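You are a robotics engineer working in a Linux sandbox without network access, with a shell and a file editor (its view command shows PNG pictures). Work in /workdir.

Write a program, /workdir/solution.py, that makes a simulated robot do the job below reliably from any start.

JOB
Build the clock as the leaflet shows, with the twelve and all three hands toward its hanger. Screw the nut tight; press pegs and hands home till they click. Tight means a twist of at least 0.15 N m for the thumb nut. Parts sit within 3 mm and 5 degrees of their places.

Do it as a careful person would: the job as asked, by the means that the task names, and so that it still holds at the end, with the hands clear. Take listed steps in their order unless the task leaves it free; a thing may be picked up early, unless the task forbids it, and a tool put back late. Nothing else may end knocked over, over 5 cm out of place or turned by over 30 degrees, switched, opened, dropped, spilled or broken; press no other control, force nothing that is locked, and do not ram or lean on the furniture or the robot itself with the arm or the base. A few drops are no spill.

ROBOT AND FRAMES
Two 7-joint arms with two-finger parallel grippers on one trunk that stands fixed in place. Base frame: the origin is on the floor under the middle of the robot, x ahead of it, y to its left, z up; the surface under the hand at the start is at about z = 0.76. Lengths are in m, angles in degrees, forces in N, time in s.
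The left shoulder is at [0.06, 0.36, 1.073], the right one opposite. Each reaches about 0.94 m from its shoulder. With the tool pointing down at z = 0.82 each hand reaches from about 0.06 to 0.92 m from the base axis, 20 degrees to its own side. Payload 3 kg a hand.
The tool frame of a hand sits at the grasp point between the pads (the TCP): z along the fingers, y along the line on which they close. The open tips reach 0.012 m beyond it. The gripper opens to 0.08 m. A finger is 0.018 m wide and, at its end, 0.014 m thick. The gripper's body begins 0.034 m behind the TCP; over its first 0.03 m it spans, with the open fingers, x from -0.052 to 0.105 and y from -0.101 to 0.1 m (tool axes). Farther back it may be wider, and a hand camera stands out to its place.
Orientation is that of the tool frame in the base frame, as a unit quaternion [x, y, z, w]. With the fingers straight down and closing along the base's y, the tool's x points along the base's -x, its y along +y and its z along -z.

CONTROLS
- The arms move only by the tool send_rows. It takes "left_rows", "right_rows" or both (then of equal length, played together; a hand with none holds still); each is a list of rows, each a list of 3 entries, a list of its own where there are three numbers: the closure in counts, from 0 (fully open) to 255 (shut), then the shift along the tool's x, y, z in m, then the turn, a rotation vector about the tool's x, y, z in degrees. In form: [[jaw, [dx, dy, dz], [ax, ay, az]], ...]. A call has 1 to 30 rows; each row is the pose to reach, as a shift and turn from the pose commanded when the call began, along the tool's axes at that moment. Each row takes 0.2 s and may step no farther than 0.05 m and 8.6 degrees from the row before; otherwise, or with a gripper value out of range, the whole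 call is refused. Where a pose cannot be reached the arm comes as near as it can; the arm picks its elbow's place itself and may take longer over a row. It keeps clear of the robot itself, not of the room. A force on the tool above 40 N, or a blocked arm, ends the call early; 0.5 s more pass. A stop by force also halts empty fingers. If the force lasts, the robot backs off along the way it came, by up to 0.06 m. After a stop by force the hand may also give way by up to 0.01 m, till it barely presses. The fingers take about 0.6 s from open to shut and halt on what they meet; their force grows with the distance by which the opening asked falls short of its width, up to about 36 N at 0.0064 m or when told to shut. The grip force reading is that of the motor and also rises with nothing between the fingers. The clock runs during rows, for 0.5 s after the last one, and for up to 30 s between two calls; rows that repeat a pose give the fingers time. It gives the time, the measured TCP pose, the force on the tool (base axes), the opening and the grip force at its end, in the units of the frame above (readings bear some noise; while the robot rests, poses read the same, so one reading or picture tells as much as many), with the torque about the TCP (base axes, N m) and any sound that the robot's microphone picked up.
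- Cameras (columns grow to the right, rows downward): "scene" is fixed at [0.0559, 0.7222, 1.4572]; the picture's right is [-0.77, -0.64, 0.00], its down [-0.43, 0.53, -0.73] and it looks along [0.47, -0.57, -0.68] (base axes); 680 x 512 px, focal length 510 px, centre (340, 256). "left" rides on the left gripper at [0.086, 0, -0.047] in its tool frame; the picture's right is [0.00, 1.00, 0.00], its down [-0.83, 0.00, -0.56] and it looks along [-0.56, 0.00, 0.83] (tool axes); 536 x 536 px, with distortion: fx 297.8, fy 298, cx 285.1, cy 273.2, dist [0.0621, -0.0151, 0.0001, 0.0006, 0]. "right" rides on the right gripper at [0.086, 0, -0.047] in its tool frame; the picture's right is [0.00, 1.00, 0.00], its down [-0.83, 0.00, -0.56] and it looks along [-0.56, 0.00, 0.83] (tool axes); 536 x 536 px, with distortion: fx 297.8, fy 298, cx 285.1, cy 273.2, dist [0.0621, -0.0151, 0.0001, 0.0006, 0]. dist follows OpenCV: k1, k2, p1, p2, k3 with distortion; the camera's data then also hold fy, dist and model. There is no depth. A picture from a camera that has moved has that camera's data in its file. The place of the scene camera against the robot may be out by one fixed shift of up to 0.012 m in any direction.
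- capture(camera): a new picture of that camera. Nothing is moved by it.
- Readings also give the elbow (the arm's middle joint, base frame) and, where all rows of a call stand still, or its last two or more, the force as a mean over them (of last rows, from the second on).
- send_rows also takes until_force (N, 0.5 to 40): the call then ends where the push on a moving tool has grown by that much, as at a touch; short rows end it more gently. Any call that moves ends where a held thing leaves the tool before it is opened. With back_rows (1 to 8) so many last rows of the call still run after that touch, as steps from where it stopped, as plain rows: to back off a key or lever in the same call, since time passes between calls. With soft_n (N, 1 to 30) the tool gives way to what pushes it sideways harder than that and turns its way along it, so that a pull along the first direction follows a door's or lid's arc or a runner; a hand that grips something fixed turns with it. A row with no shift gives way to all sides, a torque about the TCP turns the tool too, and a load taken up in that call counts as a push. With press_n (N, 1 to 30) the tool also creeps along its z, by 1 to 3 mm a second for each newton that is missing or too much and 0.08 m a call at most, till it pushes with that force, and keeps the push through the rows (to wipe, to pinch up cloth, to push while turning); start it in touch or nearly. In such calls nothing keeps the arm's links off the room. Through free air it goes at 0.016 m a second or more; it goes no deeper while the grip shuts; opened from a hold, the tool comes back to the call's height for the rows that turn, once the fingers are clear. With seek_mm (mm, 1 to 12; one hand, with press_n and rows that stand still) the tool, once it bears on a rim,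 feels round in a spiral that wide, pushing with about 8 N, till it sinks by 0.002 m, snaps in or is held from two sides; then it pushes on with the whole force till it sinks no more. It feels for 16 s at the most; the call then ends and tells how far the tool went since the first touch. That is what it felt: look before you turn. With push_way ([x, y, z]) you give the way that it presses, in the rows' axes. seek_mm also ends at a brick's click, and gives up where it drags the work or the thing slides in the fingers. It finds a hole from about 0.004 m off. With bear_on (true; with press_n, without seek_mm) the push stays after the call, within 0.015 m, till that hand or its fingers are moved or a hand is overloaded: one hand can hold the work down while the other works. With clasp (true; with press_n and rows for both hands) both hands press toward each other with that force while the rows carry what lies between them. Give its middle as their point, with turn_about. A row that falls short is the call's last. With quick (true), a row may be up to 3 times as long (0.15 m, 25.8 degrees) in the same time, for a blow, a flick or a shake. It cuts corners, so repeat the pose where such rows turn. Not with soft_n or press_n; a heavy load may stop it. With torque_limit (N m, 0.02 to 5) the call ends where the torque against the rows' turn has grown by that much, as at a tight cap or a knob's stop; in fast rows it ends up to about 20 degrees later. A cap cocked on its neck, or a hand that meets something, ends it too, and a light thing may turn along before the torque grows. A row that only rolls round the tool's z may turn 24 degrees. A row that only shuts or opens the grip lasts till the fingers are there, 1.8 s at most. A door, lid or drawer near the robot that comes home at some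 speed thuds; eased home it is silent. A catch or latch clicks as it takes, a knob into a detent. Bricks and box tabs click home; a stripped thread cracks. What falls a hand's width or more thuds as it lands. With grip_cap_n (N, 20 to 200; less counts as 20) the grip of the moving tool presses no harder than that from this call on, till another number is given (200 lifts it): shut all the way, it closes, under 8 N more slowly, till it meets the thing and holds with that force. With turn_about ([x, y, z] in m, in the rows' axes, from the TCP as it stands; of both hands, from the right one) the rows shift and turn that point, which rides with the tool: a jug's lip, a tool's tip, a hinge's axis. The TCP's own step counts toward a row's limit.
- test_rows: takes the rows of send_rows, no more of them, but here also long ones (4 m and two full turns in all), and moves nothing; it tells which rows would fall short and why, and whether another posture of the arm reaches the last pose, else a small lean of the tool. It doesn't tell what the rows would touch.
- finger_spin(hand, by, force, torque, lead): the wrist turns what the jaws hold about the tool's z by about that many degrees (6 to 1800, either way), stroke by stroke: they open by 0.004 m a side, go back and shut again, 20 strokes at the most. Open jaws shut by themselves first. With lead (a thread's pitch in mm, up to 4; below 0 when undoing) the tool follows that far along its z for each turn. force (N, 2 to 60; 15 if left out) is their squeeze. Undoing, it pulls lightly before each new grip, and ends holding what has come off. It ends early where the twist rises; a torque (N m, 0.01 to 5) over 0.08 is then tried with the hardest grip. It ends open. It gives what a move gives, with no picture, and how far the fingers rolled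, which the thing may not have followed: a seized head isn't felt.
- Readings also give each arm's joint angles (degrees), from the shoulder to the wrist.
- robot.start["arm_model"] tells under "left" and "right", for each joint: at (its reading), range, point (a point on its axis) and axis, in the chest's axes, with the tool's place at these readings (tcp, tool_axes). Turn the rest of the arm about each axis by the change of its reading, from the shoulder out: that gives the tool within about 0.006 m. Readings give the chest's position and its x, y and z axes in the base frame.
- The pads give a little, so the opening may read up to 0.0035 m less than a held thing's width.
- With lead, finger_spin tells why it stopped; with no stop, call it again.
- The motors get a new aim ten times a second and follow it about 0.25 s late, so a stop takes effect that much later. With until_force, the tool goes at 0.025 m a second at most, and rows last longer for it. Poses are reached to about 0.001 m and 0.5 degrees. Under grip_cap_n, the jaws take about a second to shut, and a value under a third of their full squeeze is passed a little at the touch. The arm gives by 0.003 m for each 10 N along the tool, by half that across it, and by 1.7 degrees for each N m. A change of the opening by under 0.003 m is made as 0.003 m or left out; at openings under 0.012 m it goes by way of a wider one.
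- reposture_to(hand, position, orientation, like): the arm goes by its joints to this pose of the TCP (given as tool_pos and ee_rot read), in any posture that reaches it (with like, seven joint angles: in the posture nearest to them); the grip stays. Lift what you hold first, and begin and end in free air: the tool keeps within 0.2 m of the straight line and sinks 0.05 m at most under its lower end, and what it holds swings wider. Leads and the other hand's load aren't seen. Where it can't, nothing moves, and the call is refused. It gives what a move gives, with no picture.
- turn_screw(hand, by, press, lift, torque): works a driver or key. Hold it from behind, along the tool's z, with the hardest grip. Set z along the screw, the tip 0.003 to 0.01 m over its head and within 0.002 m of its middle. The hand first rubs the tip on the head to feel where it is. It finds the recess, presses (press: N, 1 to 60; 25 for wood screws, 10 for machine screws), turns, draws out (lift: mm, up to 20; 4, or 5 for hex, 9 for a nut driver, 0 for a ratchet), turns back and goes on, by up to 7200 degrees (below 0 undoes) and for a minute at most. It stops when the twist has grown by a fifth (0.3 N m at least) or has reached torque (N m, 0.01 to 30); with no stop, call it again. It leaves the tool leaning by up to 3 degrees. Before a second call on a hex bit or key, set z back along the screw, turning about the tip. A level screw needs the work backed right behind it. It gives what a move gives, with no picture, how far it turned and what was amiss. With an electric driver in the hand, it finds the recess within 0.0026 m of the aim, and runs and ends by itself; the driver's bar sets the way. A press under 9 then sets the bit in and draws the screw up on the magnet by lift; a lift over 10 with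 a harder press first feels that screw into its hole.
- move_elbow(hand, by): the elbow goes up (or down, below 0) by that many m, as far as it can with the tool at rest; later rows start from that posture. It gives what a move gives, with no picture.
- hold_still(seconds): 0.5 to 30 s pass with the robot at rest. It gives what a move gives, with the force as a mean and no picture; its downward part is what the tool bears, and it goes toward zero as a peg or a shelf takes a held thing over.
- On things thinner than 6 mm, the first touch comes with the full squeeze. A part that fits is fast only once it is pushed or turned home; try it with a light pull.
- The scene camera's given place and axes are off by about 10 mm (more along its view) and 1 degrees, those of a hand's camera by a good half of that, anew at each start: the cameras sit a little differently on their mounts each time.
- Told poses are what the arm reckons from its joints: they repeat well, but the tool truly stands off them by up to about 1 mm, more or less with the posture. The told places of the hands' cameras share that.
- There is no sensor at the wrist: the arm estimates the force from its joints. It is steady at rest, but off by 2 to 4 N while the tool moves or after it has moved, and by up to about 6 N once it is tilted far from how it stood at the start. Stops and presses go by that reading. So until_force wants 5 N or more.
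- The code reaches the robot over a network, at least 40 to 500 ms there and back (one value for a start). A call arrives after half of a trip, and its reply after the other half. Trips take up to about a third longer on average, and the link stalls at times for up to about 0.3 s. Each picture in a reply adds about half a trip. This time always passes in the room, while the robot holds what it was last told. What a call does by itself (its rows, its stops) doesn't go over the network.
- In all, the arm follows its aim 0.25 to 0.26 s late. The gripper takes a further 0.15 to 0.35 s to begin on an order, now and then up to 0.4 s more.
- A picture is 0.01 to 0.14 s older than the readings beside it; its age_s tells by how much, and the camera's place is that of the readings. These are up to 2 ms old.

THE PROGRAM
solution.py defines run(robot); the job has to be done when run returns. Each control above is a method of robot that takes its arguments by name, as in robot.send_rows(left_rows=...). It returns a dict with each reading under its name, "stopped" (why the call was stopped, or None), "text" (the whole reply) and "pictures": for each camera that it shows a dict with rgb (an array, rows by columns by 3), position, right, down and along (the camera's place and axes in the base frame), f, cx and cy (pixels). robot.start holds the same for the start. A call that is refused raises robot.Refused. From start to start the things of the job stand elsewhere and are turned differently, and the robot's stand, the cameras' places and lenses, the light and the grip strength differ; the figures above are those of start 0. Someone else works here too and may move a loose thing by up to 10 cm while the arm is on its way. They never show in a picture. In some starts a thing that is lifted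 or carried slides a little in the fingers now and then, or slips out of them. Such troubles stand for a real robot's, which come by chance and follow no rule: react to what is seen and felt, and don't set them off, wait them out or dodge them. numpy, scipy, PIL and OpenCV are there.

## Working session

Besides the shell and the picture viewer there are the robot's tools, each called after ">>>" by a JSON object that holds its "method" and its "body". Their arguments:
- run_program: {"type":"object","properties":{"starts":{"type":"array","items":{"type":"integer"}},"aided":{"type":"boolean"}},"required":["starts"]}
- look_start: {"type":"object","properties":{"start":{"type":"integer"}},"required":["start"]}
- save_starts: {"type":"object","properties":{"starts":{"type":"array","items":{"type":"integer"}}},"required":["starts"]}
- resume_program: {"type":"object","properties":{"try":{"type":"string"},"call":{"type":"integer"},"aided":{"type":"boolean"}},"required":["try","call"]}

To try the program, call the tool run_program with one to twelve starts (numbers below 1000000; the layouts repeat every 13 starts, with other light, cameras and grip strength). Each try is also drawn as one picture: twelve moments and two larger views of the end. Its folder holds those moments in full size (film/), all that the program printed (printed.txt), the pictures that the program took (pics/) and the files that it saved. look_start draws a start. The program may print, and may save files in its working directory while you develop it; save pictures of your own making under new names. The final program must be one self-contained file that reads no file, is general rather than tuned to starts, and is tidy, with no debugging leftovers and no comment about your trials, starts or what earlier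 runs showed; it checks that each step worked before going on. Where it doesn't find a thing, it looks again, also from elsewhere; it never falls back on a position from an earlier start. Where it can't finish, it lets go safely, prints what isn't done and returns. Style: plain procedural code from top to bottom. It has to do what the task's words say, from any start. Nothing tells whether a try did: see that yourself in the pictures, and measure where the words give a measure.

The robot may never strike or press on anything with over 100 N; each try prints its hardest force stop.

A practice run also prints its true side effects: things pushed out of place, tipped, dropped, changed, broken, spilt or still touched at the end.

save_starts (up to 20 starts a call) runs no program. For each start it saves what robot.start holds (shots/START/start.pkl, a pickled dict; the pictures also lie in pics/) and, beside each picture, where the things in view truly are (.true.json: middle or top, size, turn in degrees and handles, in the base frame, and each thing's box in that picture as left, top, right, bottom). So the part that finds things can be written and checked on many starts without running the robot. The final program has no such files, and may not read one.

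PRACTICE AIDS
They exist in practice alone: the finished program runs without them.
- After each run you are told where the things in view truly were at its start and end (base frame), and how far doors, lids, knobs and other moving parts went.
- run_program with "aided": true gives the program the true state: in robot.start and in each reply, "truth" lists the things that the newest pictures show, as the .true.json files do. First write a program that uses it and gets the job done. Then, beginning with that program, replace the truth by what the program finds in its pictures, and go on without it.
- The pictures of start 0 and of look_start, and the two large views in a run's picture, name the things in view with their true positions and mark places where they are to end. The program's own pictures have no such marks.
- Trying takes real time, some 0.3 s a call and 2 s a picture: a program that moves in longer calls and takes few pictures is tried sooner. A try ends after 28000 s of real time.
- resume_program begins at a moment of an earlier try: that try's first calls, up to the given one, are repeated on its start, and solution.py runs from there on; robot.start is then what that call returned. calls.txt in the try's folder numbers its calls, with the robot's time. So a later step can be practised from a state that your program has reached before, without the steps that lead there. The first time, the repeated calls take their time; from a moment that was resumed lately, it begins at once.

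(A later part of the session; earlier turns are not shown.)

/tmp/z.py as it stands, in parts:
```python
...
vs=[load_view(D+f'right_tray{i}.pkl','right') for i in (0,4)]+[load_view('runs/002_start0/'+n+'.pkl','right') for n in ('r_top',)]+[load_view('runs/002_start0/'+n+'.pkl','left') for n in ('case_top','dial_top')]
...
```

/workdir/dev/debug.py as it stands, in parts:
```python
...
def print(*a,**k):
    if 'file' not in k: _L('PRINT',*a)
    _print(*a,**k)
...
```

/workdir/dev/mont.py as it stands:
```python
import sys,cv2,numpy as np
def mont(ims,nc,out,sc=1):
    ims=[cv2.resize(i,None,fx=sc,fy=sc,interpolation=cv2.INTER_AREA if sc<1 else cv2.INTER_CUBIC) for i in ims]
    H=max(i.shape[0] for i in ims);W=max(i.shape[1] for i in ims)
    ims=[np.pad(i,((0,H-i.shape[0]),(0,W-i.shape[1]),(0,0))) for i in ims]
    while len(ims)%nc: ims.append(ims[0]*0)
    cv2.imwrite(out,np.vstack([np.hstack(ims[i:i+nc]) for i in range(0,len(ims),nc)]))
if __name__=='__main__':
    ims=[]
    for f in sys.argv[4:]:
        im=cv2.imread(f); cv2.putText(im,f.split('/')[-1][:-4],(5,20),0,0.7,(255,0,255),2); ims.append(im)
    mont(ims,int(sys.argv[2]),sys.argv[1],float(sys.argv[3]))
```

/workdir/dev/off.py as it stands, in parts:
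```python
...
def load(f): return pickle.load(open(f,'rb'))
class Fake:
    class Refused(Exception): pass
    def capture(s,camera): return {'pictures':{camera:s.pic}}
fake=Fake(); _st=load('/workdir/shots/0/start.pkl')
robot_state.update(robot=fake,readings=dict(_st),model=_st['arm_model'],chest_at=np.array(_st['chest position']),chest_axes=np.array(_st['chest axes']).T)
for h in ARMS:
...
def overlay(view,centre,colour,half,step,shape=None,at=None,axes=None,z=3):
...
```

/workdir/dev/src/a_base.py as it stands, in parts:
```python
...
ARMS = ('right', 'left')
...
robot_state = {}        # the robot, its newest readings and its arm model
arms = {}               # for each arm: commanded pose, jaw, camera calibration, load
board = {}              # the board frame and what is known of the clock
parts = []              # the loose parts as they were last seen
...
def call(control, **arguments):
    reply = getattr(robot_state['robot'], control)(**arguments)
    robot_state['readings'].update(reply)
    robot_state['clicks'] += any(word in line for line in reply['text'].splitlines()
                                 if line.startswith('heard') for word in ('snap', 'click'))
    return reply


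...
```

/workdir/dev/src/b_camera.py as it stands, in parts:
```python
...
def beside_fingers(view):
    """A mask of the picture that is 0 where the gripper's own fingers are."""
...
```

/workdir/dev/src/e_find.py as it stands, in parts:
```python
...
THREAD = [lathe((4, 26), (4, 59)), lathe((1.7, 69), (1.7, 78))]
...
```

```bash
cd /workdir; cat dev/src/f_grip.py
```

```text
# ---------------------------------------------------------------- choosing a grip

def grips_from_above(part):
    """Grips on a part that stands or lies flat, as (cost, use, axes, point held, width, depths)."""
    name, axis = part['kind'], part['axes'][:, 2]
    kind = KINDS[name]
    square = align(-Z, -np.sign(axis[2]) * axis)
    depths = {'dial': (0.011, 0.012), 'rubber washer': (0.008, 0.0095, 0.0113),
              'brass washer': (0.009, 0.0105, 0.0118)}.get(name, (0.009, 0.0105, 0.012, 0.0135))
    for count in range(24):
        yaw, ready, cost = 15 * count, axis[2] > np.cos(np.radians(9)), 0
        if name in POINTERS:
            # A hub is eight-sided and lies still in the fingers only by its flats.
            from_blade = 22.5 + yaw
            yaw, ready = heading(part['axes'][:, 0]) + from_blade, ready and count % 3 == 0
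            cost = 2 * (abs(wrap(from_blade, 180)) > 45) + 0.5 * (abs(wrap(from_blade)) < 90)
        for pitch in (0, 20, -15, 35):
            yield (cost + abs(pitch) / 15, 'fit' if ready and pitch == 0 else 'shift',
                   square @ attitude(yaw, pitch), part['at'], kind['width'], depths)


def grips_from_the_side(part):
    """Grips on a part whose axis lies level, in the same form."""
    kind, at, axis = KINDS[part['kind']], part['at'], part['axes'][:, 2]
    peg = 'peg' in part['kind']
    for yaw in (heading(axis), heading(axis) + 180):
        for pitch in (0, -12, 10, 25):
            for roll in (0, -12, 12, -22, 22):
                cost, axes = abs(pitch) / 15 + abs(roll) / 10, attitude(yaw, pitch, roll)
                if peg:
                    # The other hand can take the head if it points away from the camera.
                    lean = np.degrees(np.arctan2(-axis @ axes[:, 2], -axis @ axes[:, 0]))
                    yield (cost, 'hand over' if -16 < lean < 13 else 'shift', axes, at - 0.016 * axis,
                           STEM_WIDTH, (0.0065, 0.008, 0.0095, 0.0105))
                if part['kind'] not in POINTERS:
                    yield cost + 0.5, 'shift', axes, at, kind['width'], (0.0065, 0.008, 0.0095, 0.0105)
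            ends = (at - 0.0035 * axis, PEG_LENGTH, (0.0065, 0.009, 0.0115)) if peg else (
                at, kind['height'], (0.0065, 0.009, 0.012, 0.0145))
            yield (abs(pitch) / 15 + peg, 'shift', attitude(yaw + 90, pitch), *ends)


def grip_options(part, shift_only):
    """Every grip on a part, the least awkward first."""
    options = []
    styles = grips_from_above(part) if abs(part['axes'][2, 2]) > 0.75 else grips_from_the_side(part)
    for cost, use, axes, point, width, depths in styles:
        centred = width == STEM_WIDTH or part['kind'] == 'dial'
        for aside in (0,) if centred else (0, -0.0035, 0.0035, -0.006, 0.006):
            purpose = 'shift' if aside or shift_only else use
            for depth in depths:
                for spare, squeeze in ((0.008, 0), (0.005, 1)):
                    options.append({
                        'cost': (cost + 6 * (purpose == 'shift') + 300 * abs(aside)
                                 + 400 * (depth - depths[0]) + squeeze + (purpose == 'shift' and centred)),
                        'use': purpose, 'axes': axes, 'at': point - axes @ [aside, 0, depth],
                        'width': width, 'opening': width + spare})
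    return sorted(options, key=lambda option: option['cost'])


def crowding(at, axes, opening, solids):
    """A cost for how close the gripper comes to other things on its way to this pose."""
    points = gripper_points(opening) @ axes.T + at
    if axes[2, 2] > -0.99:
        points = np.r_[points, points - 0.012 * axes[:, 2], points - 0.03 * axes[:, 2]]
    room, furniture = clearances(points, solids), room_to_furniture(points)
    if room.min() < -0.002 or furniture < -0.02:
        return np.inf
    beside = solids[:, 5] > height_of(points).min()
    return (5000 * max(0, -room.min()) + 500 * max(0, 0.003 - room[beside].min(initial=1))
            + 120 * max(0, 0.025 - furniture))


def solids_near(at, target=None):
    solids = obstacles(target)
    return solids[outline_distance(to_board(at), solids) < 0.14]


def effort(arm, joints):
    """A cost for a posture: far from the present one, stretched out, or near a joint's end."""
    low, high = np.transpose(robot_state['model'][arm]['range'])
    spare = np.minimum(joints - low, high - joints).min()
    return (np.abs(joints - reading(arm, 'joint angles')).max() / 150 + max(0, 15 - spare) / 10
            + max(0, 120 - joints[3]) / 40 + abs(joints[2]) / 25)


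def hold_of(part, grip):
    """How the part will lie in the tool frame once the pads have squared it."""
    at, axes = grip['axes'].T @ (part['at'] - grip['at']), grip['axes'].T @ part['axes']
    axis = axes[:, 2]
    if abs(axis[1]) > 0.7:
        squared = align(axis, np.sign(axis[1]) * Y)
    else:
        squared, at = align(axis, unit(axis * [1, 0, 1])), at * [1, 0, 1]
    lying = align(part['axes'][:, 2], np.sign(part['axes'][2, 2]) * Z if abs(part['axes'][2, 2]) > 0.75
                  else unit(level(part['axes'][:, 2])))
    return {'kind': part['kind'], 'at': at, 'axes': squared @ axes, 'width': grip['width'],
            'resting': lying @ grip['axes']}


def plan_grip(part, goal, shift_only=False):
    """The best grip of either arm on a part that is to end at `goal`."""
    solids = solids_near(part['at'], part)
    best, postures = {'cost': np.inf}, {}
    for option in grip_options(part, shift_only):
        if option['cost'] >= best['cost']:
            break
        at, axes = option['at'], option['axes']
        cost = option['cost'] + crowding(at, axes, option['opening'], solids)
        cost += sum(2.5 for old in board['failed grips'] if alike(option, old, 0.006, 10))
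        for arm in ARMS if cost < best['cost'] else ():
            key = (arm, axes.tobytes(), option['use'])
            if key not in postures:
                postures[key] = posture_for(arm, at, axes)
                if (postures[key] is None or posture_for(arm, at - 0.05 * axes[:, 2], axes) is None
                        or option['use'] == 'fit' and not plan_placing(arm, hold_of(part, option), goal)):
                    postures[key] = None
            if postures[key] is not None and cost + effort(arm, postures[key]) < best['cost']:
                best = {**option, 'arm': arm, 'cost': cost + effort(arm, postures[key])}
    if 'arm' not in best:
        raise Setback(f'the {part["kind"]} cannot be gripped where it lies')
    return best


def alike(first, second, distance, degrees):
    return (norm(first['at'] - second['at']) < distance
            and norm(rotation_vector(first['axes'] @ second['axes'].T)) < degrees)


def holding_axes(load, yaw):
    """Tool axes that hold the load level, for a hand or the dial with its x at this heading."""
    axes = align(attitude(0) @ load['axes'][:, 2], Z) @ attitude(0)
    directed = load['kind'] in POINTERS or load['kind'] == 'dial'
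    return turn(Z, yaw - directed * heading(axes @ load['axes'][:, 0])) @ axes


def plan_placing(arm, load, goal):
    """Tool axes and a posture that hold the load over its place; None if there are none."""
    name = load['kind']
    directed = name in POINTERS or name == 'dial'
    solids = solids_near(goal)
    hover = goal + 0.04 * Z if 'peg' in name else at_height(goal, SHAFT_TOP + 0.025)
    plans = []
    for yaw in [heading(board['hanger'])] if directed else range(0, 360, 15):
        axes = holding_axes(load, yaw)
        cost = crowding(goal - axes @ load['at'], axes, 0.024, solids) if 'peg' in name else 0
        plans.append((cost, axes))
    best = (np.inf, None, None)
    for cost, axes in sorted(plans, key=lambda plan: plan[0]):
        joints = posture_for(arm, hover - axes @ load['at'], axes) if cost < best[0] else None
        if joints is not None:
            cost += effort(arm, joints) + (abs(joints[6] + 45) / 40 if name == 'nut' else 0)
            best = min(best, (cost, axes, joints), key=lambda plan: plan[0])
    return best[1:] if best[0] < np.inf else None


# ---------------------------------------------------------------- picking up and putting down

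def forget(part):
    parts[:] = [other for other in parts if other is not part]


def look_again(part, views):
    """Bring a part and its neighbours up to date. Views from before it moved are dropped."""
    if part['kind'] == 'dial':
        newest = spot_dial(views[-1:])
        if newest and norm(newest['at'] - part['at']) > 0.004:
            del views[:-1]
        found = measure_dial(views[::-1], (newest or part)['at'] - 0.005 * Z)
        if not found:
            raise Setback('the dial is not where it was')
        part.update(at=found[0] + 0.005 * Z, axes=turn(Z, found[1]))
        return
    colour = KINDS[part['kind']]['colour']
    others = [other for other in parts if other is not part and other['kind'] != 'dial']
    for half in (0.025, 0.13):
        found = [each for each in find_parts(views[-1:], [colour], part['at'], half)
                 if all(norm(each['at'] - other['at']) > 0.009 for other in others)]
        if found:
            break
    else:
        forget(part)
        raise Setback(f'the {part["kind"]} is not where it was')
    newest = min(found, key=lambda each: norm(each['at'] - part['at']))
    if norm(newest['at'] - part['at']) > 0.008:
        del views[:-1]
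    part.update(len(views) > 1 and identify(views, colour, newest['at']) or newest)
    for other in others:
        if norm(other['at'] - part['at']) < 0.05 and other['kind'] not in POINTERS:
            again = identify(views, KINDS[other['kind']]['colour'], other['at'])
            if again and again['kind'] == other['kind'] and norm(again['at'] - other['at']) < 0.007:
                other.update(again)


def approach(part, goal, shift_only):
    """Look at a part from far and near over its grip, till the plan holds. Returns the grip."""
    name, views = part['kind'], []
    grip = plan_grip(part, goal, shift_only)
    for _ in range(5):
        arm, at, axes = grip['arm'], grip['at'], grip['axes']
        views[:] = [view for view in views if view['arm'] == arm]
        far = look_from(arm, [(at - axes @ [aside, 0, back], axes)
                              for aside, back in ((0.06, 0.09), (0.03, 0.11), (0, 0.09), (0, 0.05))])
        if not far:
            raise Setback(f'there is no room to look at the {name}')
        views.append(far)
        for near in (False, True):
            if near:
                raised = grip['at'] - 0.07 * grip['axes'][:, 2]
                if norm(level(raised - arms[arm]['at'])) > 0.01:
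                    move(arm, raised, grip['axes'], grip['opening'] + 0.012, step=0.03)
                move(arm, grip['at'] - 0.035 * grip['axes'][:, 2], grip['axes'], grip['opening'], until_force=12)
                views.append(look(arm))
            look_again(part, views)
            if part['kind'] != name:
                raise Setback(f'what looked like the {name} is a {part["kind"]}')
            before, grip = grip, plan_grip(part, goal, shift_only)
            if grip['arm'] != arm or not alike(grip, before, 0.012 if near else 0.03, 12 if near else 32):
                break
        else:
            return grip
        if near:
            back_off(arm, 0.04)
    raise Setback(f'the {name} does not keep its place')


def pick_up(part, goal, shift_only=False):
    """Grip a loose part and lift it. Returns the arm and what the grip is good for."""
    grip = approach(part, goal, shift_only)
    arm, at, axes = grip['arm'], grip['at'], grip['axes']
    move(arm, at - 0.02 * axes[:, 2], axes, grip['opening'], step=0.01)
    stopped = move(arm, at, step=0.005, until_force=TOUCH)['stopped']
    short = (at - arms[arm]['at']) @ axes[:, 2]
    if stopped and short > 0.002 or abs(set_opening(arm, 0) + 0.0012 - grip['width']) > 0.0028:
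        board['failed grips'].append(grip)
        set_opening(arm, grip['opening'])
        raise Setback(f'the fingers did not close on the {part["kind"]}')
    arms[arm]['load'] = hold_of(part, {**grip, 'at': arms[arm]['at']})
    forget(part)
    carry(arm, arms[arm]['at'] - 0.04 * axes[:, 2], step=0.02)
    return arm, grip['use']


def see_load(view):
    """Measure how the part lies in the fingers; it may have slid."""
    load = arms[view['arm']]['load']
    kind = KINDS[load['kind']]
    at, axes = view['at'] + view['axes'] @ load['at'], view['axes'] @ load['axes']
    pointer = load['kind'] in POINTERS
    patches = [make_patch(view, at, kind['colour'], reach_of(kind['shape']) * (0.8 if pointer else 1) + 0.008, 0.0005)]
    at, axes, _ = fit_pose(patches, kind['shape'], at, axes, [0.0005, 0.0003, 0.001, 0, 2, 5 * pointer], view['axes'])
    if overlap(patches, kind['shape'], at, axes) > 0.6:
        load.update(at=view['axes'].T @ (at - view['at']), axes=view['axes'].T @ axes)


def free_spots(near, room):
    """Places on the mat with this much room round them, the nearest first."""
    local = grid_points(np.arange(MAT_EDGE + 0.055, 0.09, 0.015), np.arange(-0.16, 0.6, 0.015), [0])
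    local = local[outline_distance(local, obstacles()[2:]).min(1) > room]
    spots = local @ board['axes'].T + board['at']
    return spots[np.argsort(norm(spots - near, axis=1))]


def put_down(arm):
    """Lay the load on a free piece of the mat, the way up that suits the next grip."""
    load = arms[arm]['load']
    name, shape = load['kind'], KINDS[load['kind']]['shape']
    rise = (load['resting'] @ load['axes'])[2, 2]
    topple = rise < -0.75 if 'peg' in name else abs(rise) < 0.75
    opening = 0.045 if topple else load['width'] + 0.01
    outline = np.concatenate(shape) @ load['axes'].T + load['at']
    solids = obstacles()
    room = 0.1 if name == 'dial' else 0.06 if topple else 0.04
    for spot in free_spots(arms[arm]['at'], room)[::3][:25]:
        plans = []
        for spin in range(0, 360, 30):
            axes = turn(Z, spin) @ load['resting']
            lowest = min((outline @ axes[2]).min(), (gripper_points(opening) @ axes[2]).min() - 0.0005)
            at = spot - level(axes @ load['at']) - lowest * Z
            placed = {'kind': name, 'at': at + axes @ load['at'], 'axes': axes @ load['axes']}
            feet = np.array(part_solids(placed))[:, :2]
            if (outline_distance(feet, solids[2:]).min() < 0.015 or outline_distance(feet, [MAT]).max() > -0.015
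                    or crowding(at + 0.001 * Z, axes, opening, solids) > 1):
                continue
            joints = posture_for(arm, at + 0.04 * Z, axes)
            if joints is not None and posture_for(arm, spot + 0.02 * Z, attitude(0)) is not None:
                stem_away = 'peg' in name and -placed['axes'][:, 2] @ board['axes'][:, 0] > -0.3
                plans.append((effort(arm, joints) + 2 * stem_away, at, axes, joints, placed))
        if plans:
            break
    else:
        raise Setback(f'there is no free place for the {name}')
    _, at, axes, joints, placed = min(plans, key=lambda plan: plan[0])
    travel(arm, joints, axes)
    carry(arm, at + 0.012 * Z, step=0.02)
    carry(arm, at - 0.0005 * Z, step=0.004, until_force=TOUCH)
    let_go(arm, opening)
    if topple:
        placed['at'] = tip_over(arm, placed)
    move(arm, arms[arm]['at'] + 0.05 * Z)
    parts.append(placed)


def let_go(arm, opening):
    arms[arm]['load'] = None
    set_opening(arm, opening)


def tip_over(arm, part):
    """Push over a part that stands on its rim or on its head. Returns about where it lands."""
    kind, axis, closing = KINDS[part['kind']], part['axes'][:, 2], unit(level(arms[arm]['aim'][:, 1]))
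    if 'peg' in part['kind']:
        way, height, half = -np.sign(closing @ board['axes'][:, 0] + 1e-6) * closing, 0.015, STEM_WIDTH / 2
    else:
        way, height, half = -unit(level(axis)), max(kind['height'] + 0.0015, kind['width'] / 2), kind['height'] / 2
    start = at_height(part['at'], height + FINGER_TIP)
    move(arm, start, align(arms[arm]['aim'][:, 2], -Z) @ arms[arm]['aim'])
    move(arm, start + way * (0.0225 - half + 0.75 * kind['width']), step=0.004, until_force=TOUCH)
    return at_height(part['at'] + way * 0.85 * kind['width'], kind['height'] / 2)


def hand_over(giver):
    """Pass a peg that is held by its stem to the other hand, which takes it by the head."""
    taker, load = OTHER[giver], arms[giver]['load']
    lean = np.degrees(np.arctan2(-load['axes'][2, 2], -load['axes'][0, 2]))
    yaw = heading(board['axes'][:, 0]) - 90 * SIDE[giver]
    meeting, axes = from_board(0, -0.035, 0.1), attitude(yaw, -45 + lean / 2)

    def taking_pose(at, axes):
        along, closing = -axes @ load['axes'][:, 2], -axes[:, 1]
        closing = unit(closing - along * (closing @ along))
        return at + axes @ load['at'] - 0.009 * along, np.c_[np.cross(closing, along), closing, along]

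    at, taker_axes = taking_pose(meeting, axes)
    postures = [posture_for(arm, spot, way, (-20, 0, -40)) for arm, spot, way in
                ((giver, meeting, axes), (taker, at - 0.085 * taker_axes[:, 2], taker_axes))]
    if any(joints is None for joints in postures):
        raise Setback('the hands cannot meet over the tray')
    travel(giver, postures[0], axes)
    travel(taker, postures[1], taker_axes, company=True)
    see_load(look(giver))
    at, taker_axes = taking_pose(arms[giver]['at'], arms[giver]['axes'])
    move(taker, at - 0.04 * taker_axes[:, 2], taker_axes, 0.026)
    look(taker)
    move(taker, at - 0.025 * taker_axes[:, 2])
    blocked = move(taker, at, step=0.005, until_force=TOUCH)['stopped']
    if blocked or abs(set_opening(taker, 0) + 0.0012 - KINDS[load['kind']]['width']) > 0.0025:
        set_opening(taker, 0.026)
        check_load(giver, back_off(taker, 0.07))
        raise Setback(f'the {taker} hand could not take the {load["kind"]}')
    let_go(giver, 0.02)
    arms[taker]['load'] = {'kind': load['kind'], 'at': np.array([0, 0, 0.009]), 'axes': attitude(0),
                           'width': KINDS[load['kind']]['width'], 'resting': attitude(0)}
    carry(taker, at - 0.07 * taker_axes[:, 2], step=0.025)
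    return taker


def fetch(name, goal):
    """Get a part of this kind into the fingers, the right way up. Returns the arm."""
    for _ in range(5):
        for closely in (False, True):
            if not any(part['kind'] == name for part in parts):
                survey(closely)
        choices = [part for part in parts if part['kind'] == name]
        if not choices:
            raise Setback(f'no {name} is in sight')
        arm, use = pick_up(max(choices, key=handiness), goal)
        if use == 'fit':
            return arm
        if use == 'hand over':
            return hand_over(arm)
        put_down(arm)
    raise Setback(f'the {name} does not come to lie the right way up')


def handiness(part):
    """Higher for a part that stands upright, lies free and has not been fumbled."""
    others = [norm(other['at'] - part['at']) for other in parts if other is not part]
    fumbles = sum(norm(grip['at'] - part['at']) < 0.03 for grip in board['failed grips'])
    return (part['axes'][2, 2] > 0.9) + 10 * min([0.05] + others) + part.get('quality', 2) - fumbles
```

```bash
cd /workdir; cat dev/src/g_steps.py; cat dev/debug.py dev/x1.py
```

```text
# ---------------------------------------------------------------- parts that go on the shaft

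LOWEST_OVER_SHAFT = 0.052       # lower than this, the TCP brings the palm onto the shaft's tip
PRESS, NUT_TORQUE, THREAD_PITCH = 22, 0.22, 0.75


def views_of_clock(arm):
    """A slanting and a steep picture of the shaft by an empty hand, which stays over it."""
    over = at_height(board['shaft'], SHAFT_TOP + 0.035)
    present = heading(-arms[arm]['aim'][:, 0])
    slanting = look_from(arm, [(over, attitude(present + extra)) for extra in (0, 30, -30, 60, -60, 90, -90, 180)])
    if not slanting:
        raise Setback(f'the {arm} hand cannot look at the clock')
    move(arm, over - arms[arm]['aim'] @ [0.05, 0, 0.03])
    return [slanting, look(arm)]


def seen_on_shaft(name, views):
    """The pose in which a part sits on the shaft, home or not; None if it is not there."""
    kind, shaft = KINDS[name], board['shaft']
    if name == 'dial':
        found = measure_dial(views, shaft + DIAL_FACE * Z)
        on = found and norm(level(found[0] - shaft)) < 0.005
        return (found[0] + 0.005 * Z, turn(Z, found[1])) if on else None
    if name == 'rubber washer':
        # Black on black: it shows by hiding the foot of the thread.
        patches = [make_patch(view, shaft + 0.03 * Z, 'gold', 0.012, 0.0004) for view in views]
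        foot = min(np.arange(24, 56), key=lambda foot: np.sum(
            mismatch(patches, [lathe((4, foot), (4, 59))], shaft, np.eye(3)) ** 2)) / 1000
        return (shaft + (foot - 0.0015) * Z, np.eye(3)) if foot > MOVEMENT_TOP + 0.0018 else None
    shape, pointer = kind['shape'], name in POINTERS
    fits = []
    for step in (0.001, 0.0005):
        patches = [make_patch(view, shaft + SEATS[name] * Z, kind['colour'], reach_of(shape) + 0.02, step)
                   for view in views]
        for patch in patches:
            if not pointer:
                screen_off(patch, shaft_shape(), shaft, np.eye(3))
            for other in POINTERS[:POINTERS.index(name)] if pointer else ():
                if KINDS[other]['colour'] == kind['colour']:
                    screen_off(patch, KINDS[other]['shape'], *board['fitted'][other])
        starts = fits or [(shaft + height * Z, turn(Z, yaw)) for yaw in range(0, 360, 4 if pointer else 360)
                          for height in np.arange(SEATS[name], SEATS[name] + 0.017, 0.004)]
        start = min(starts, key=lambda pose: np.sum(mismatch(patches, shape, *pose) ** 2))
        fits = [fit_pose(patches, shape, *start, [0.0003, 0.0003, 0.005, 2, 2, 10 * pointer])[:2]]
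    return fits[0] if overlap(patches, shape, *fits[0]) > 0.5 else None


def see_held_dial(view):
    load = arms[view['arm']]['load']
    face = view['at'] + view['axes'] @ load['at'] - 0.005 * Z
    twelve = heading(view['axes'] @ load['axes'][:, 0])
    for tolerance in (0.016, 0.003):
        face, twelve, _, count = fit_holes([view], DIAL_HOLES, face, twelve, [0.002, 0.001, 0.001, 10], tolerance)
    if count >= 3:
        load.update(at=view['axes'].T @ (face + 0.005 * Z - view['at']), axes=view['axes'].T @ turn(Z, twelve))


def load_height(arm):
    return height_of(arms[arm]['at'] + arms[arm]['axes'] @ arms[arm]['load']['at'])


def feel_in(arm, force, width):
    """Press down and feel round for the hole."""
    check_load(arm, stand(arm, 3, press_n=force, seek_mm=width))


def lower_onto_shaft(arm, height):
    """Thread the load on the shaft and bring its middle down to about this height."""
    load = arms[arm]['load']
    name = load['kind']
    plan = plan_placing(arm, load, board['shaft'])
    if not plan:
        raise Setback(f'the {arm} hand cannot bring the {name} to the shaft')
    axes = plan[0]
    travel(arm, plan[1], axes)
    near = look(arm)
    if name == 'dial':
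        see_held_dial(near)
    else:
        see_load(near)
        carry(arm, arms[arm]['at'] - axes @ [0.045, 0, 0.01])
        views = [near, look(arm)]
        if not (locate_shaft(views) or locate_shaft(views, 0.015)):
            raise Setback('the shaft is not where it was')
    if name == 'dial' or name in POINTERS:
        axes = turn(Z, heading(board['hanger']) - heading(axes @ load['axes'][:, 0])) @ axes
    underside = np.concatenate(KINDS[name]['shape'])[:, 2].min()
    offset = axes @ load['at']
    height = max(height, LOWEST_OVER_SHAFT + offset[2])
    carry(arm, at_height(board['shaft'], SHAFT_TOP + 0.02 - underside) - offset, axes=axes)
    carry(arm, at_height(board['shaft'], SHAFT_TOP + 0.003 - underside) - offset, step=0.01)
    for _ in range(3):
        carry(arm, at_height(arms[arm]['at'], height - offset[2]), step=0.003, until_force=6)
        if load_height(arm) < height + 0.003:
            return
        if name == 'dial' or name in POINTERS:
            feel_in(arm, 9, 2)
        else:
            nudge(arm)
    if load_height(arm) > height + 0.003:
        raise Setback(f'the {name} does not go down the shaft')


def nudge(arm):
    """Work a washer or the nut past a step of the shaft, on which it rests off centre."""
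    start = arms[arm]['at']
    for yaw in (0, 180, 90, 270):
        aside = start + turn(Z, yaw) @ arms[arm]['aim'][:, 0] * 0.0012
        carry(arm, aside + 0.002 * Z)
        if not carry(arm, aside - 0.004 * Z, step=0.002, until_force=6)['stopped']:
            return


def leave_shaft(arm):
    let_go(arm, float(reading(arm, 'finger_gap')) + 0.014)
    move(arm, at_height(arms[arm]['at'], SHAFT_TOP + 0.035), step=0.02)


def inspect_shaft(name, arm):
    """Look at the clock. Returns the part's pose on the shaft, or None."""
    views = views_of_clock(arm)
    locate_shaft(views) if name != 'nut' and name != 'brass washer' else None
    return seen_on_shaft(name, views)


def bring_to_shaft(name, height, again):
    """Fetch a part and thread it on, unless it has landed there before. Returns the arm."""
    if again:
        arm = board['last arm']
        if inspect_shaft(name, arm):
            return arm
    arm = board['last arm'] = fetch(name, board['shaft'])
    lower_onto_shaft(arm, height)
    return arm


def close_on_shaft(arm, at, opening, yaws):
    """Bring the open fingers down round a part on the shaft, to a TCP position."""
    present = heading(-arms[arm]['aim'][:, 0])
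    over = at_height(at, SHAFT_TOP + 0.025)
    set_opening(arm, opening)
    if not look_from(arm, [(over, attitude(yaw)) for yaw in sorted(yaws, key=lambda yaw: abs(wrap(yaw - present)))]):
        raise Setback(f'the {arm} hand cannot reach the shaft')
    move(arm, over)
    move(arm, at, step=0.004, until_force=TOUCH)


def press_from_above(arm, top, opening, yaws):
    """Push a part home with the finger tips. Returns whether it clicked."""
    clicks = robot_state['clicks']
    close_on_shaft(arm, top + (FINGER_TIP - 0.001) * Z, opening, yaws)
    if robot_state['clicks'] == clicks:
        stand(arm, 8, press_n=PRESS + 6)
    move(arm, at_height(arms[arm]['at'], SHAFT_TOP + 0.035), step=0.02)
    return robot_state['clicks'] > clicks


def turn_to_hanger(arm, name, pose):
    """Grip the dial or a hand where it sits and turn it toward the hanger."""
    at, axes = pose
    error = wrap(heading(board['hanger']) - heading(axes[:, 0]))
    yaws = range(0, 360, 15) if name == 'dial' else heading(axes[:, 0]) + np.array([22.5, -22.5, 157.5, -157.5])
    grip = at_height(board['shaft'], height_of(at) + 0.011)
    yaws = [yaw for yaw in yaws if posture_for(arm, grip, attitude(yaw + error)) is not None]
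    close_on_shaft(arm, grip, KINDS[name]['width'] + 0.012, yaws)
    set_opening(arm, 0)
    move(arm, arms[arm]['at'], turn(Z, error) @ arms[arm]['aim'], torque_limit=0.3)
    leave_shaft(arm)


def off_hanger(pose):
    return abs(wrap(heading(pose[1][:, 0]) - heading(board['hanger'])))


def fit_washer(name, again):
    arm = bring_to_shaft(name, SEATS[name] + 0.003, again)
    if arms[arm]['load']:
        leave_shaft(arm)
    pose = inspect_shaft(name, arm)
    if not pose:
        raise Setback(f'the {name} is not on the shaft')
    board['fitted'][name] = pose


def fit_dial(name, again):
    arm = bring_to_shaft(name, SEATS[name] - 0.0005, again)
    if arms[arm]['load']:
        leave_shaft(arm)
    for _ in range(4):
        pose = seen_on_shaft(name, views_of_clock(arm))
        if not pose:
            raise Setback('the dial is not on the shaft')
        if height_of(pose[0]) > SEATS[name] + 0.002:
            press_from_above(arm, pose[0] + 0.005 * Z, 0.016, range(0, 360, 30))
        elif off_hanger(pose) > 1.5:
            turn_to_hanger(arm, name, pose)
        else:
            board['fitted'][name] = pose
            board.update(face=pose[0] - 0.005 * Z, twelve=heading(pose[1][:, 0]))
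            return
    raise Setback('the dial does not sit as it should')


def screw_nut(name, again):
    arm = bring_to_shaft(name, THREAD_TOP - 0.001, again)
    if not arms[arm]['load']:
        pose = inspect_shaft(name, arm)
        close_on_shaft(arm, at_height(board['shaft'], height_of(pose[0]) + 0.009), 0.036, range(0, 360, 15))
    arms[arm]['load'] = None
    for _ in range(5):
        reply = call('finger_spin', hand=arm, by=1800, lead=THREAD_PITCH, torque=NUT_TORQUE)
        adopt_pose(arm)
        if reply['stopped'] and 'torque asked' in reply['stopped']:
            break
    arms[arm]['aim'] = arms[arm]['axes']
    leave_shaft(arm)
    views = views_of_clock(arm)
    pose = seen_on_shaft(name, views)
    if not (reply['stopped'] and 'torque asked' in reply['stopped'] and pose):
        raise Setback('the nut does not tighten')
    board['fitted'][name] = pose
    locate_shaft(views)
    found = measure_dial(views, board['face'])
    if found:
        board['face'], board['twelve'] = found


def press_hand(name, again):
    clicks = board.setdefault(f'clicks before {name}', robot_state['clicks'])
    arm = bring_to_shaft(name, SEATS[name] + 0.001, again)
    load = arms[arm]['load']
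    if load:
        if robot_state['clicks'] == clicks:
            check_load(arm, stand(arm, 8, press_n=PRESS))
        leave_shaft(arm)
    for _ in range(4):
        pose = inspect_shaft(name, arm)
        if not pose:
            raise Setback(f'the {name} is not on the shaft')
        if off_hanger(pose) > 3:
            turn_to_hanger(arm, name, pose)
        elif robot_state['clicks'] == clicks:
            top = at_height(board['shaft'], SEATS[name] + KINDS[name]['height'] / 2)
            press_from_above(arm, top, 0 if name == 'second hand' else 0.008, range(0, 360, 30))
        else:
            board['fitted'][name] = pose
            return
    raise Setback(f'the {name} does not click home toward the hanger')


# ---------------------------------------------------------------- the hour pegs

def peg_kind(hour):
    return 'red peg' if hour % 3 == 0 else 'gold peg'


def track_dial(view):
    """Follow the dial by its open holes; the case has a little play between its chocks."""
    face, twelve = board['face'], board['twelve']
    open_holes = DIAL_HOLES[[hour % 12 for hour in range(1, 13) if hour not in board['pegs']]]
    for tolerance in (0.009, 0.002):
        face, twelve, _, count = fit_holes([view], open_holes, face, twelve, [0.003, 0.003, 0.0004, 1], tolerance)
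    if count:
        board['shaft'] = board['shaft'] + level(face - board['face'])
        board['hanger'] = turn(Z, twelve - board['twelve']) @ board['hanger']
        board['face'], board['twelve'] = face, twelve


def peg_stands(hour, view):
    """Whether a peg of the right colour stands in this hour's hole."""
    head = hole_at(hour) + 0.006 * Z
    patches = [make_patch(view, head, KINDS[peg_kind(hour)]['colour'], 0.018, 0.0005)]
    at, axes, _ = fit_pose(patches, [PEG_HEAD], head, np.eye(3), [0.001, 0.001, 0.003, 0, 0, 0])
    return overlap(patches, [PEG_HEAD], at, axes) > 0.65 and norm(at - head) < 0.007


def set_peg(hour, again):
    name, clicks = peg_kind(hour), board.setdefault(f'clicks before {hour}', robot_state['clicks'])
    arm = board['last arm']
    if not (again and peg_stands(hour, views_of_clock(arm)[1])):
        arm = board['last arm'] = fetch(name, hole_at(hour) + 0.006 * Z)
        load = arms[arm]['load']
        plan = plan_placing(arm, load, hole_at(hour) + 0.006 * Z)
        if not plan:
            raise Setback(f'the {arm} hand cannot bring the {name} to its hole')
        travel(arm, plan[1], plan[0])
        view = look(arm)
        see_load(view)
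        track_dial(view)
        offset = plan[0] @ (load['at'] - 0.013 * load['axes'][:, 2])
        carry(arm, hole_at(hour) + 0.006 * Z - offset, step=0.015)
        carry(arm, hole_at(hour) - 0.006 * Z - offset, step=0.003, until_force=6)
        if robot_state['clicks'] == clicks:
            feel_in(arm, PRESS, 3)
        let_go(arm, 0.024)
        move(arm, at_height(arms[arm]['at'], DIAL_FACE + 0.055), step=0.025)
        if not peg_stands(hour, look(arm)):
            raise Setback(f'the {name} does not stand in the hole of the {hour}')
    radial = heading(hole_at(hour) - board['face'])
    for _ in range(2):
        if robot_state['clicks'] == clicks:
            press_from_above(arm, hole_at(hour) + 0.012 * Z, 0, radial + np.array([0, 180, 30, -30, 150, -150]))
    if robot_state['clicks'] == clicks:
        raise Setback(f'the peg of the {hour} does not click')
    board['pegs'].append(hour)


def room_to_roll(part):
    """How far a peg on its side can roll before it goes over the front edge that it lies on."""
    x, _, height = to_board(part['at'])
    if 'peg' not in part['kind'] or abs(part['axes'][2, 2]) > 0.75:
        return np.inf
    edge = MAT_EDGE if height > 0.003 else TABLE_EDGE
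    return (x - edge) / max(abs(part['axes'][:, 2] @ board['axes'][:, 1]), 0.3)


def secure_edge_pegs(_, again):
    """Lay the pegs that could roll off the table's front edge farther in."""
    for _ in range(4):
        part = min(parts, key=room_to_roll)
        if room_to_roll(part) > 0.008:
            return
        put_down(pick_up(part, board['shaft'], shift_only=True)[0])


# ---------------------------------------------------------------- the job

def start_up(robot):
    start = robot.start
    robot_state.update(robot=robot, readings=dict(start), model=start['arm_model'], clicks=0,
                       chest_at=np.array(start['chest position']), chest_axes=np.transpose(start['chest axes']))
    parts.clear()
    board.clear()
    board.update({'fitted': {}, 'pegs': [], 'failed grips': [], 'last arm': 'right'})
    for arm in ARMS:
        at, axes = tool_pose(arm)
        arms[arm] = {'at': at, 'axes': axes, 'aim': axes, 'jaw': 0, 'load': None,
                     'mount': axes.T @ told_axes(start['pictures'][arm]), 'calibration': np.zeros(6),
                     'offset': np.zeros(3), 'balance': np.ones(3, np.float32)}


def take_stock(_, again):
    """Find the board, set up both cameras, and find the clock and its loose parts."""
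    find_board()
    for arm in ARMS:
        calibrate(arm)
    views = survey()
    near_shaft = sorted(views, key=lambda view: norm(camera_pose(view)[0] - board['shaft']))[:3]
    if not locate_shaft(near_shaft, 0.02):
        raise Setback('the shaft is not in sight')
    if not any(locate_hanger(view) for view in near_shaft):
        raise Setback('the hanger is not in sight')


def clear_hands():
    """Lift both hands off the work and lay down whatever they hold."""
    for arm in ARMS:
        try:
            if 'at' in board and height_of(arms[arm]['at']) < SHAFT_TOP + 0.02:
                check_load(arm, back_off(arm, min(0.07, SHAFT_TOP + 0.03 - height_of(arms[arm]['at']))))
            if arms[arm]['load']:
                put_down(arm)
        except Setback as trouble:
            print(f'While clearing the {arm} hand: {trouble}.')


def attempt(step, subject):
    """Do a step; after a setback clear the hands, look everything over and try again."""
    for count in range(5):
        try:
            if count and step is not take_stock:
                survey()
            step(subject, count > 0)
            return True
        except Setback as trouble:
            print(f'Setback: {trouble}.')
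            clear_hands()
    return False


def run(robot):
    start_up(robot)
    steps = [('finding the parts', take_stock, None), ('securing the pegs at the edge', secure_edge_pegs, None),
             ('rubber washer', fit_washer, 'rubber washer'), ('dial', fit_dial, 'dial'),
             ('brass washer', fit_washer, 'brass washer'), ('nut', screw_nut, 'nut')]
    steps += [(f'peg {hour}', set_peg, hour) for hour in (12, 3, 6, 9, 1, 2, 4, 5, 7, 8, 10, 11)]
    steps += [(name, press_hand, name) for name in POINTERS]
    while steps and attempt(*steps[0][1:]):
        steps.pop(0)
    for arm in ARMS:
        try:
            any(step_aside(arm, rest) for rest in rest_postures(arm))
        except Setback as trouble:
            print(f'While drawing back: {trouble}.')
    print('Not done: ' + ', '.join(step[0] for step in steps) + '.' if steps else 'The clock is built.')


# ================= development hooks (not part of the final program)
import pickle as _pk, time as _tm, traceback as _tb
_log=open('log.txt','w',buffering=1); _D={'n':0,'calls':0,'t0':_tm.time(),'truth':None}
np.set_printoptions(suppress=True,precision=4,linewidth=200)
def _L(*a): print(f"[{_D['calls']} {robot_state['readings']['time']:.0f}s {_tm.time()-_D['t0']:.0f}w]",*a,file=_log)
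def _mm(v): return str((np.asarray(v)*1000).round(1).tolist())
_call=call
def call(control,**k):
    _D['calls']+=1
    r=_call(control,**k)
    if control=='capture': _D['truth']=r.get('truth'); _D['rgb']=r['pictures'][k['camera']]['rgb']
    else:
        x=[l[:200] for l in r['text'].split('\n') if not any(l.startswith(p) for p in ('left','right','chest','time','stops so'))]
        h=k.get('hand') or ('left' if 'left_rows' in k else 'right')
        if x or 'press_n' in k: _L('   ',control,h,{a:b for a,b in k.items() if a in ('press_n','seek_mm','until_force')},r[h+'_tool_pos'],'F',r[h+'_force'],'gap',r[h+'_finger_gap'],x)
    return r
_look=look
def look(arm):
    v=_look(arm); _D['n']+=1; v['n']=_D['n']; v['truth']=_D['truth']
    d={k:x for k,x in v.items() if k not in ('rgb','open')}
    d.update(png=cv2.imencode('.png',_D['rgb'][...,::-1])[1],arms=arms,board=board,parts=parts,call=_D['calls'],joints={h:reading(h,'joint angles') for h in ARMS})
    _pk.dump(d,open(f"v{_D['n']:03d}.pkl",'wb')); return v
def _centre(name,at,axes):
    if 'peg' in name: return at-0.0035*axes[:,2]
    if name in POINTERS: return at+axes[:,0]*{'hour hand':.0213,'minute hand':.0363,'second hand':.0388}[name]
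    return at-0.004*Z if name=='dial' else at
def _err(name,at,axes,truth=None):
    c=_centre(name,at,axes); key={'gold peg':'gold hour','red peg':'red hour'}.get(name,name)
    T=[t for t in (truth or _D['truth'] or []) if key in t['name'] and 'centre' in t]
    s=f"{name} b{_mm(to_board(at))} up{axes[2,2]:.2f} hd{heading(axes[:,0] if name in POINTERS or name=='dial' else -axes[:,2]):.1f}"
    if T:
        t=min(T,key=lambda t:norm(c-t['centre'])); s+=f" err{_mm(c-t['centre'])} true yaw{wrap(t.get('yaw',0)+90):.0f} tilt{t.get('tilt')}"
    return s
def _wrap(name,after=None,before=None):
    f=globals()[name]
    def g(*a,**k):
        if before: before(*a,**k)
        t=_tm.process_time(); r=f(*a,**k)
        if after: _L(name,f'v{_D["n"]} {_tm.process_time()-t:.1f}c',after(r,*a,**k))
        return r
    globals()[name]=g
def _held(arm):
    l=arms[arm]['load']; return f"{arm} hold{_mm(l['at'])} ax{l['axes'][:,2].round(2)} "+_err(l['kind'],arms[arm]['at']+arms[arm]['axes']@l['at'],arms[arm]['axes']@l['axes'])
def _ypr(R): y,p,r=Rotation.from_matrix(R@np.diag([-1.,1,-1])).as_euler('ZYX',degrees=True); return [round(y),round(p),round(-r)]
_wrap('calibrate',lambda r,h:f"{h} {_mm(arms[h]['calibration'][:3])} {arms[h]['calibration'][3:].round(2)} off{_mm(arms[h]['offset'])} board{board['at']} {heading(board['axes'][:,0]):.2f}")
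_wrap('survey',lambda r,*a:''.join('\n      '+_err(p['kind'],p['at'],p['axes'],[t for v in r for t in v['truth'] or []])+f" q{p.get('quality',0):.2f}" for p in parts))
_wrap('look_again',lambda r,p,v:_err(p['kind'],p['at'],p['axes'])+f" q{p.get('quality',0):.2f} n{len(v)}")
_wrap('plan_grip',lambda r,*a:f"{r['arm']} {r['use']} c{r['cost']:.1f} {_ypr(r['axes'])} b{_mm(to_board(r['at']))} w{r['width']} o{r['opening']:.3f}")
_wrap('pick_up',lambda r,*a,**k:f"{r} gap {reading(r[0],'finger_gap')}")
_wrap('see_load',lambda r,v:_held(v['arm']),lambda v:_L('  prior',_held(v['arm'])))
_wrap('see_held_dial',lambda r,v:_held(v['arm']),lambda v:_L('  prior',_held(v['arm'])))
_wrap('locate_shaft',lambda r,*a:f"{r} {board['shaft']}")
_wrap('locate_hanger',lambda r,*a:f"{r} {heading(board['hanger']):.2f}")
_wrap('track_dial',lambda r,*a:f"{board['face']} {board['twelve']:.2f}")
_wrap('seen_on_shaft',lambda r,n,v:r and _err(n,*r))
_wrap('peg_stands',lambda r,h,v:f"{h} {r}")
for _n in ('put_down','hand_over','press_from_above','turn_to_hanger','tip_over','step_aside'): _wrap(_n,lambda r,*a:f"{a[0]} {r}")
_wrap('attempt',lambda r,s,x:f"==== {s.__name__} {x} {r}")
_print=print
def print(*a,**k):
    if 'file' not in k: _L('PRINT',*a)
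    _print(*a,**k)
_run=run
def run(robot):
    try: _run(robot)
    except Exception: _print(_tb.format_exc()[-1200:]); _L(_tb.format_exc())
def _run(robot):
    start_up(robot); attempt(take_stock,None) and attempt(secure_edge_pegs,None) and attempt(fit_washer,'rubber washer')
```

```bash
cd /workdir; python - <<'E'
import re
p='dev/off.py'; s=open(p).read()
s=s.replace("return {'pictures':{camera:s.pic}}","return {'pictures':{camera:s.pic},'text':''}")
s=s.replace("robot_state.update(robot=fake,","robot_state.update(clicks=0,robot=fake,")
s+='''
def vload(f):
    """load a vNNN.pkl view of the debug build and restore the state"""
    d=load(f); rgb=cv2.imdecode(d['png'],1)[...,::-1]
    for h in ARMS: arms[h]=d['arms'][h]; robot_state['readings'][h+'_joint angles']=d['joints'][h]
    board.clear(); board.update(d['board']); parts[:]=d['parts']
    v={k:d[k] for k in ('arm','at','axes','focal','centre','warp','gap','truth','n')}
    v['raw']=rgb; v['rgb']=cv2.GaussianBlur(rgb.astype(np.float32),(0,0),0.7); v['open']=beside_fingers(v)
    robot_state['readings'][v['arm']+'_finger_gap']=v['gap']
    return v
def vs_(run,ns): return [vload(f'/workdir/runs/{run}/v{n:03d}.pkl') for n in ns]
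'''
open(p,'w').write(s)
p='dev/src/a_base.py'; s=open(p).read()
s=s.replace("reply['text'].splitlines()","reply.get('text', '').splitlines()")
open(p,'w').write(s)
E
python /tmp/z.py
```

```text
False [0.425  0.105  0.7685] True -3.2050675438932554 0.06915163993835449
[{'kind': 'dial', 'at': array([0.4742, 0.3867, 0.7818]), 'axes': array([[-0.6127, -0.7903,  0.    ],
       [ 0.7903, -0.6127,  0.    ],
       [ 0.    ,  0.    ,  1.    ]])}] 0.4523894786834717
22.639087438583374
dial [0.4742 0.3867 0.7818] [0. 0. 1.] 128 0 ('left', 'fit', np.float64(0.3), 0, np.float64(-1.0)) 0.1
nut [ 0.5251 -0.3176  0.7704] [ 0.07 -0.14  0.99] -3 0.86 ('right', 'shift', np.float64(7.2), 30, np.float64(-0.99)) 0.3
brass washer [ 0.4339 -0.2703  0.7779] [-0. -0.  1.] 4 0.87 ('right', 'fit', np.float64(0.3), 60, np.float64(-1.0)) 2.4
gold peg [ 0.2731 -0.116   0.7764] [ 0.6  0.8 -0. ] -132 0.81 ('left', 'hand over', np.float64(1.2), 53, np.float64(-0.98)) 0.0
gold peg [ 0.4832 -0.3609  0.7664] [ 0.73  0.69 -0.  ] -178 0.74 ('right', 'hand over', np.float64(0.3), 43, np.float64(-1.0)) 0.0
gold peg [ 0.6392 -0.0367  0.7665] [-0.42 -0.91  0.  ] -115 0.72 ('right', 'shift', np.float64(12.3), 65, np.float64(-1.0)) 1.0
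gold peg [ 0.4353 -0.1466  0.7845] [0. 0. 1.] -1 0.82 ('right', 'shift', np.float64(7.3), 60, np.float64(-1.0)) 1.3
gold peg [ 0.4355 -0.1024  0.7847] [ 0. -0.  1.] 4 0.82 ('right', 'shift', np.float64(7.3), 75, np.float64(-1.0)) 1.2
gold peg [ 0.4797 -0.1467  0.7843] [-0.  0.  1.] -2 0.82 ('right', 'shift', np.float64(7.3), 60, np.float64(-1.0)) 1.3
gold peg [0.2738 0.0429 0.7745] [-0. -0. -1.] -1 0.77 ('left', 'shift', np.float64(6.4), -75, np.float64(-1.0)) 0.2
gold peg [ 0.3902 -0.2267  0.7745] [ 0. -0. -1.] 1 0.78 ('right', 'shift', np.float64(6.6), 60, np.float64(-1.0)) 0.2
red peg [ 0.4164 -0.3521  0.7666] [ 1.   -0.06  0.  ] 45 0.86 ('right', 'hand over', np.float64(0.8), -3, np.float64(-1.0)) 0.0
red peg [ 0.5506 -0.0562  0.7775] [ 0.16 -0.99 -0.  ] 80 0.87 ('right', 'shift', np.float64(9.8), 9, np.float64(-1.0)) 0.5
red peg [ 0.4797 -0.1024  0.785 ] [-0. -0.  1.] 11 0.8 ('right', 'shift', np.float64(7.3), 60, np.float64(-1.0)) 1.2
red peg [ 0.6548 -0.1561  0.7665] [0.22 0.98 0.  ] 163 0.82 ('right', 'hand over', np.float64(4.5), 77, np.float64(-1.0)) 0.1
second hand [0.2782 0.4175 0.773 ] [-0.  0.  1.] 73 0.74 ('right', 'shift', np.float64(10.6), 81, np.float64(-0.97)) 2.3
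rubber washer [ 0.4941 -0.2704  0.7784] [ 0. -0.  1.] 10 0.91 ('right', 'fit', np.float64(0.3), 45, np.float64(-1.0)) 2.5
hour hand [0.4517 0.4151 0.7845] [ 0.97  0.22 -0.  ] -77 0.52 ('left', 'shift', np.float64(7.5), 103, np.float64(-1.0)) 0.0
minute hand [ 0.3096 -0.134   0.7721] [-0. -0.  1.] -9 0.7 ('left', 'fit', np.float64(1.4), -32, np.float64(-1.0)) 0.1
hour hand [ 0.2689 -0.0255  0.7738] [-0.  0.  1.] -84 0.77 ('right', 'fit', np.float64(0.4), 74, np.float64(-1.0)) 0.0
```

```bash
cd /workdir; python - <<'E'
import json,glob
for f in sorted(glob.glob('shots/0/pics/*.true.json'))[:3]:
    d=json.load(open(f)); print(f)
    for t in (d if isinstance(d,list) else d.get('things',d)):
        print('  ',t['name'],t.get('centre') or t.get('top'),t.get('yaw'),t.get('tilt'))
E
cat > /tmp/z2.py <<'E'
exec(open('/tmp/z.py').read().split('t0=time.time()')[0])
ims=[]
for v in vs[2:]:
    ims.append(overlay(v,np.array([.42,.1,.7685+.055]),'gold',0.05,0.0008,THREAD,np.array([.42,.1,.7685]),np.eye(3)))
cv2.imwrite('/tmp/o.png',np.hstack(ims))
E
python /tmp/z2.py
```

```text
shots/0/pics/000_left.true.json
   rubber washer [0.495, -0.27, 0.779] -90.0 0
   clock dial [0.474, 0.387, 0.778] 38.0 0
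   brass washer [0.435, -0.27, 0.779] -90.0 0
   thumb nut [0.525, -0.315, 0.773] -42.0 0
   gold hour peg [0.273, 0.043, 0.776] 66.0 90
   gold hour peg [0.64, -0.036, 0.767] 102.0 90
   red hour peg [0.48, -0.103, 0.781] -90.0 0
   gold hour peg [0.436, -0.147, 0.781] -90.0 0
   gold hour peg [0.482, -0.363, 0.767] 45.0 90
   red hour peg [0.414, -0.352, 0.767] 88.0 90
   gold hour peg [0.48, -0.147, 0.781] -90.0 0
   gold hour peg [0.436, -0.103, 0.781] -90.0 0
   red hour peg [0.654, -0.159, 0.767] 81.0 90
   gold hour peg [0.39, -0.228, 0.776] 107.0 90
   gold hour peg [0.272, -0.12, 0.776] 137.0 90
   red hour peg [0.551, -0.053, 0.776] -2.0 90
shots/0/pics/000_right.true.json
   rubber washer [0.495, -0.27, 0.779] -90.0 0
   clock dial [0.474, 0.387, 0.778] 38.0 0
   brass washer [0.435, -0.27, 0.779] -90.0 0
   thumb nut [0.525, -0.315, 0.773] -42.0 0
   gold hour peg [0.273, 0.043, 0.776] 66.0 90
   gold hour peg [0.64, -0.036, 0.767] 102.0 90
   red hour peg [0.48, -0.103, 0.781] -90.0 0
   gold hour peg [0.436, -0.147, 0.781] -90.0 0
   gold hour peg [0.482, -0.363, 0.767] 45.0 90
   red hour peg [0.414, -0.352, 0.767] 88.0 90
   gold hour peg [0.48, -0.147, 0.781] -90.0 0
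   gold hour peg [0.436, -0.103, 0.781] -90.0 0
   red hour peg [0.654, -0.159, 0.767] 81.0 90
   gold hour peg [0.39, -0.228, 0.776] 107.0 90
   gold hour peg [0.272, -0.12, 0.776] 137.0 90
   red hour peg [0.551, -0.053, 0.776] -2.0 90
shots/0/pics/000_scene.true.json
   rubber washer [0.495, -0.27, 0.779] -90.0 0
   clock dial [0.474, 0.387, 0.778] 38.0 0
   brass washer [0.435, -0.27, 0.779] -90.0 0
   thumb nut [0.525, -0.315, 0.773] -42.0 0
   gold hour peg [0.273, 0.043, 0.776] 66.0 90
   gold hour peg [0.64, -0.036, 0.767] 102.0 90
   red hour peg [0.48, -0.103, 0.781] -90.0 0
   gold hour peg [0.436, -0.147, 0.781] -90.0 0
   gold hour peg [0.482, -0.363, 0.767] 45.0 90
   red hour peg [0.414, -0.352, 0.767] 88.0 90
   gold hour peg [0.48, -0.147, 0.781] -90.0 0
   gold hour peg [0.436, -0.103, 0.781] -90.0 0
   red hour peg [0.654, -0.159, 0.767] 81.0 90
   gold hour peg [0.39, -0.228, 0.776] 107.0 90
   gold hour peg [0.272, -0.12, 0.776] 137.0 90
   red hour peg [0.551, -0.053, 0.776] -2.0 90
```

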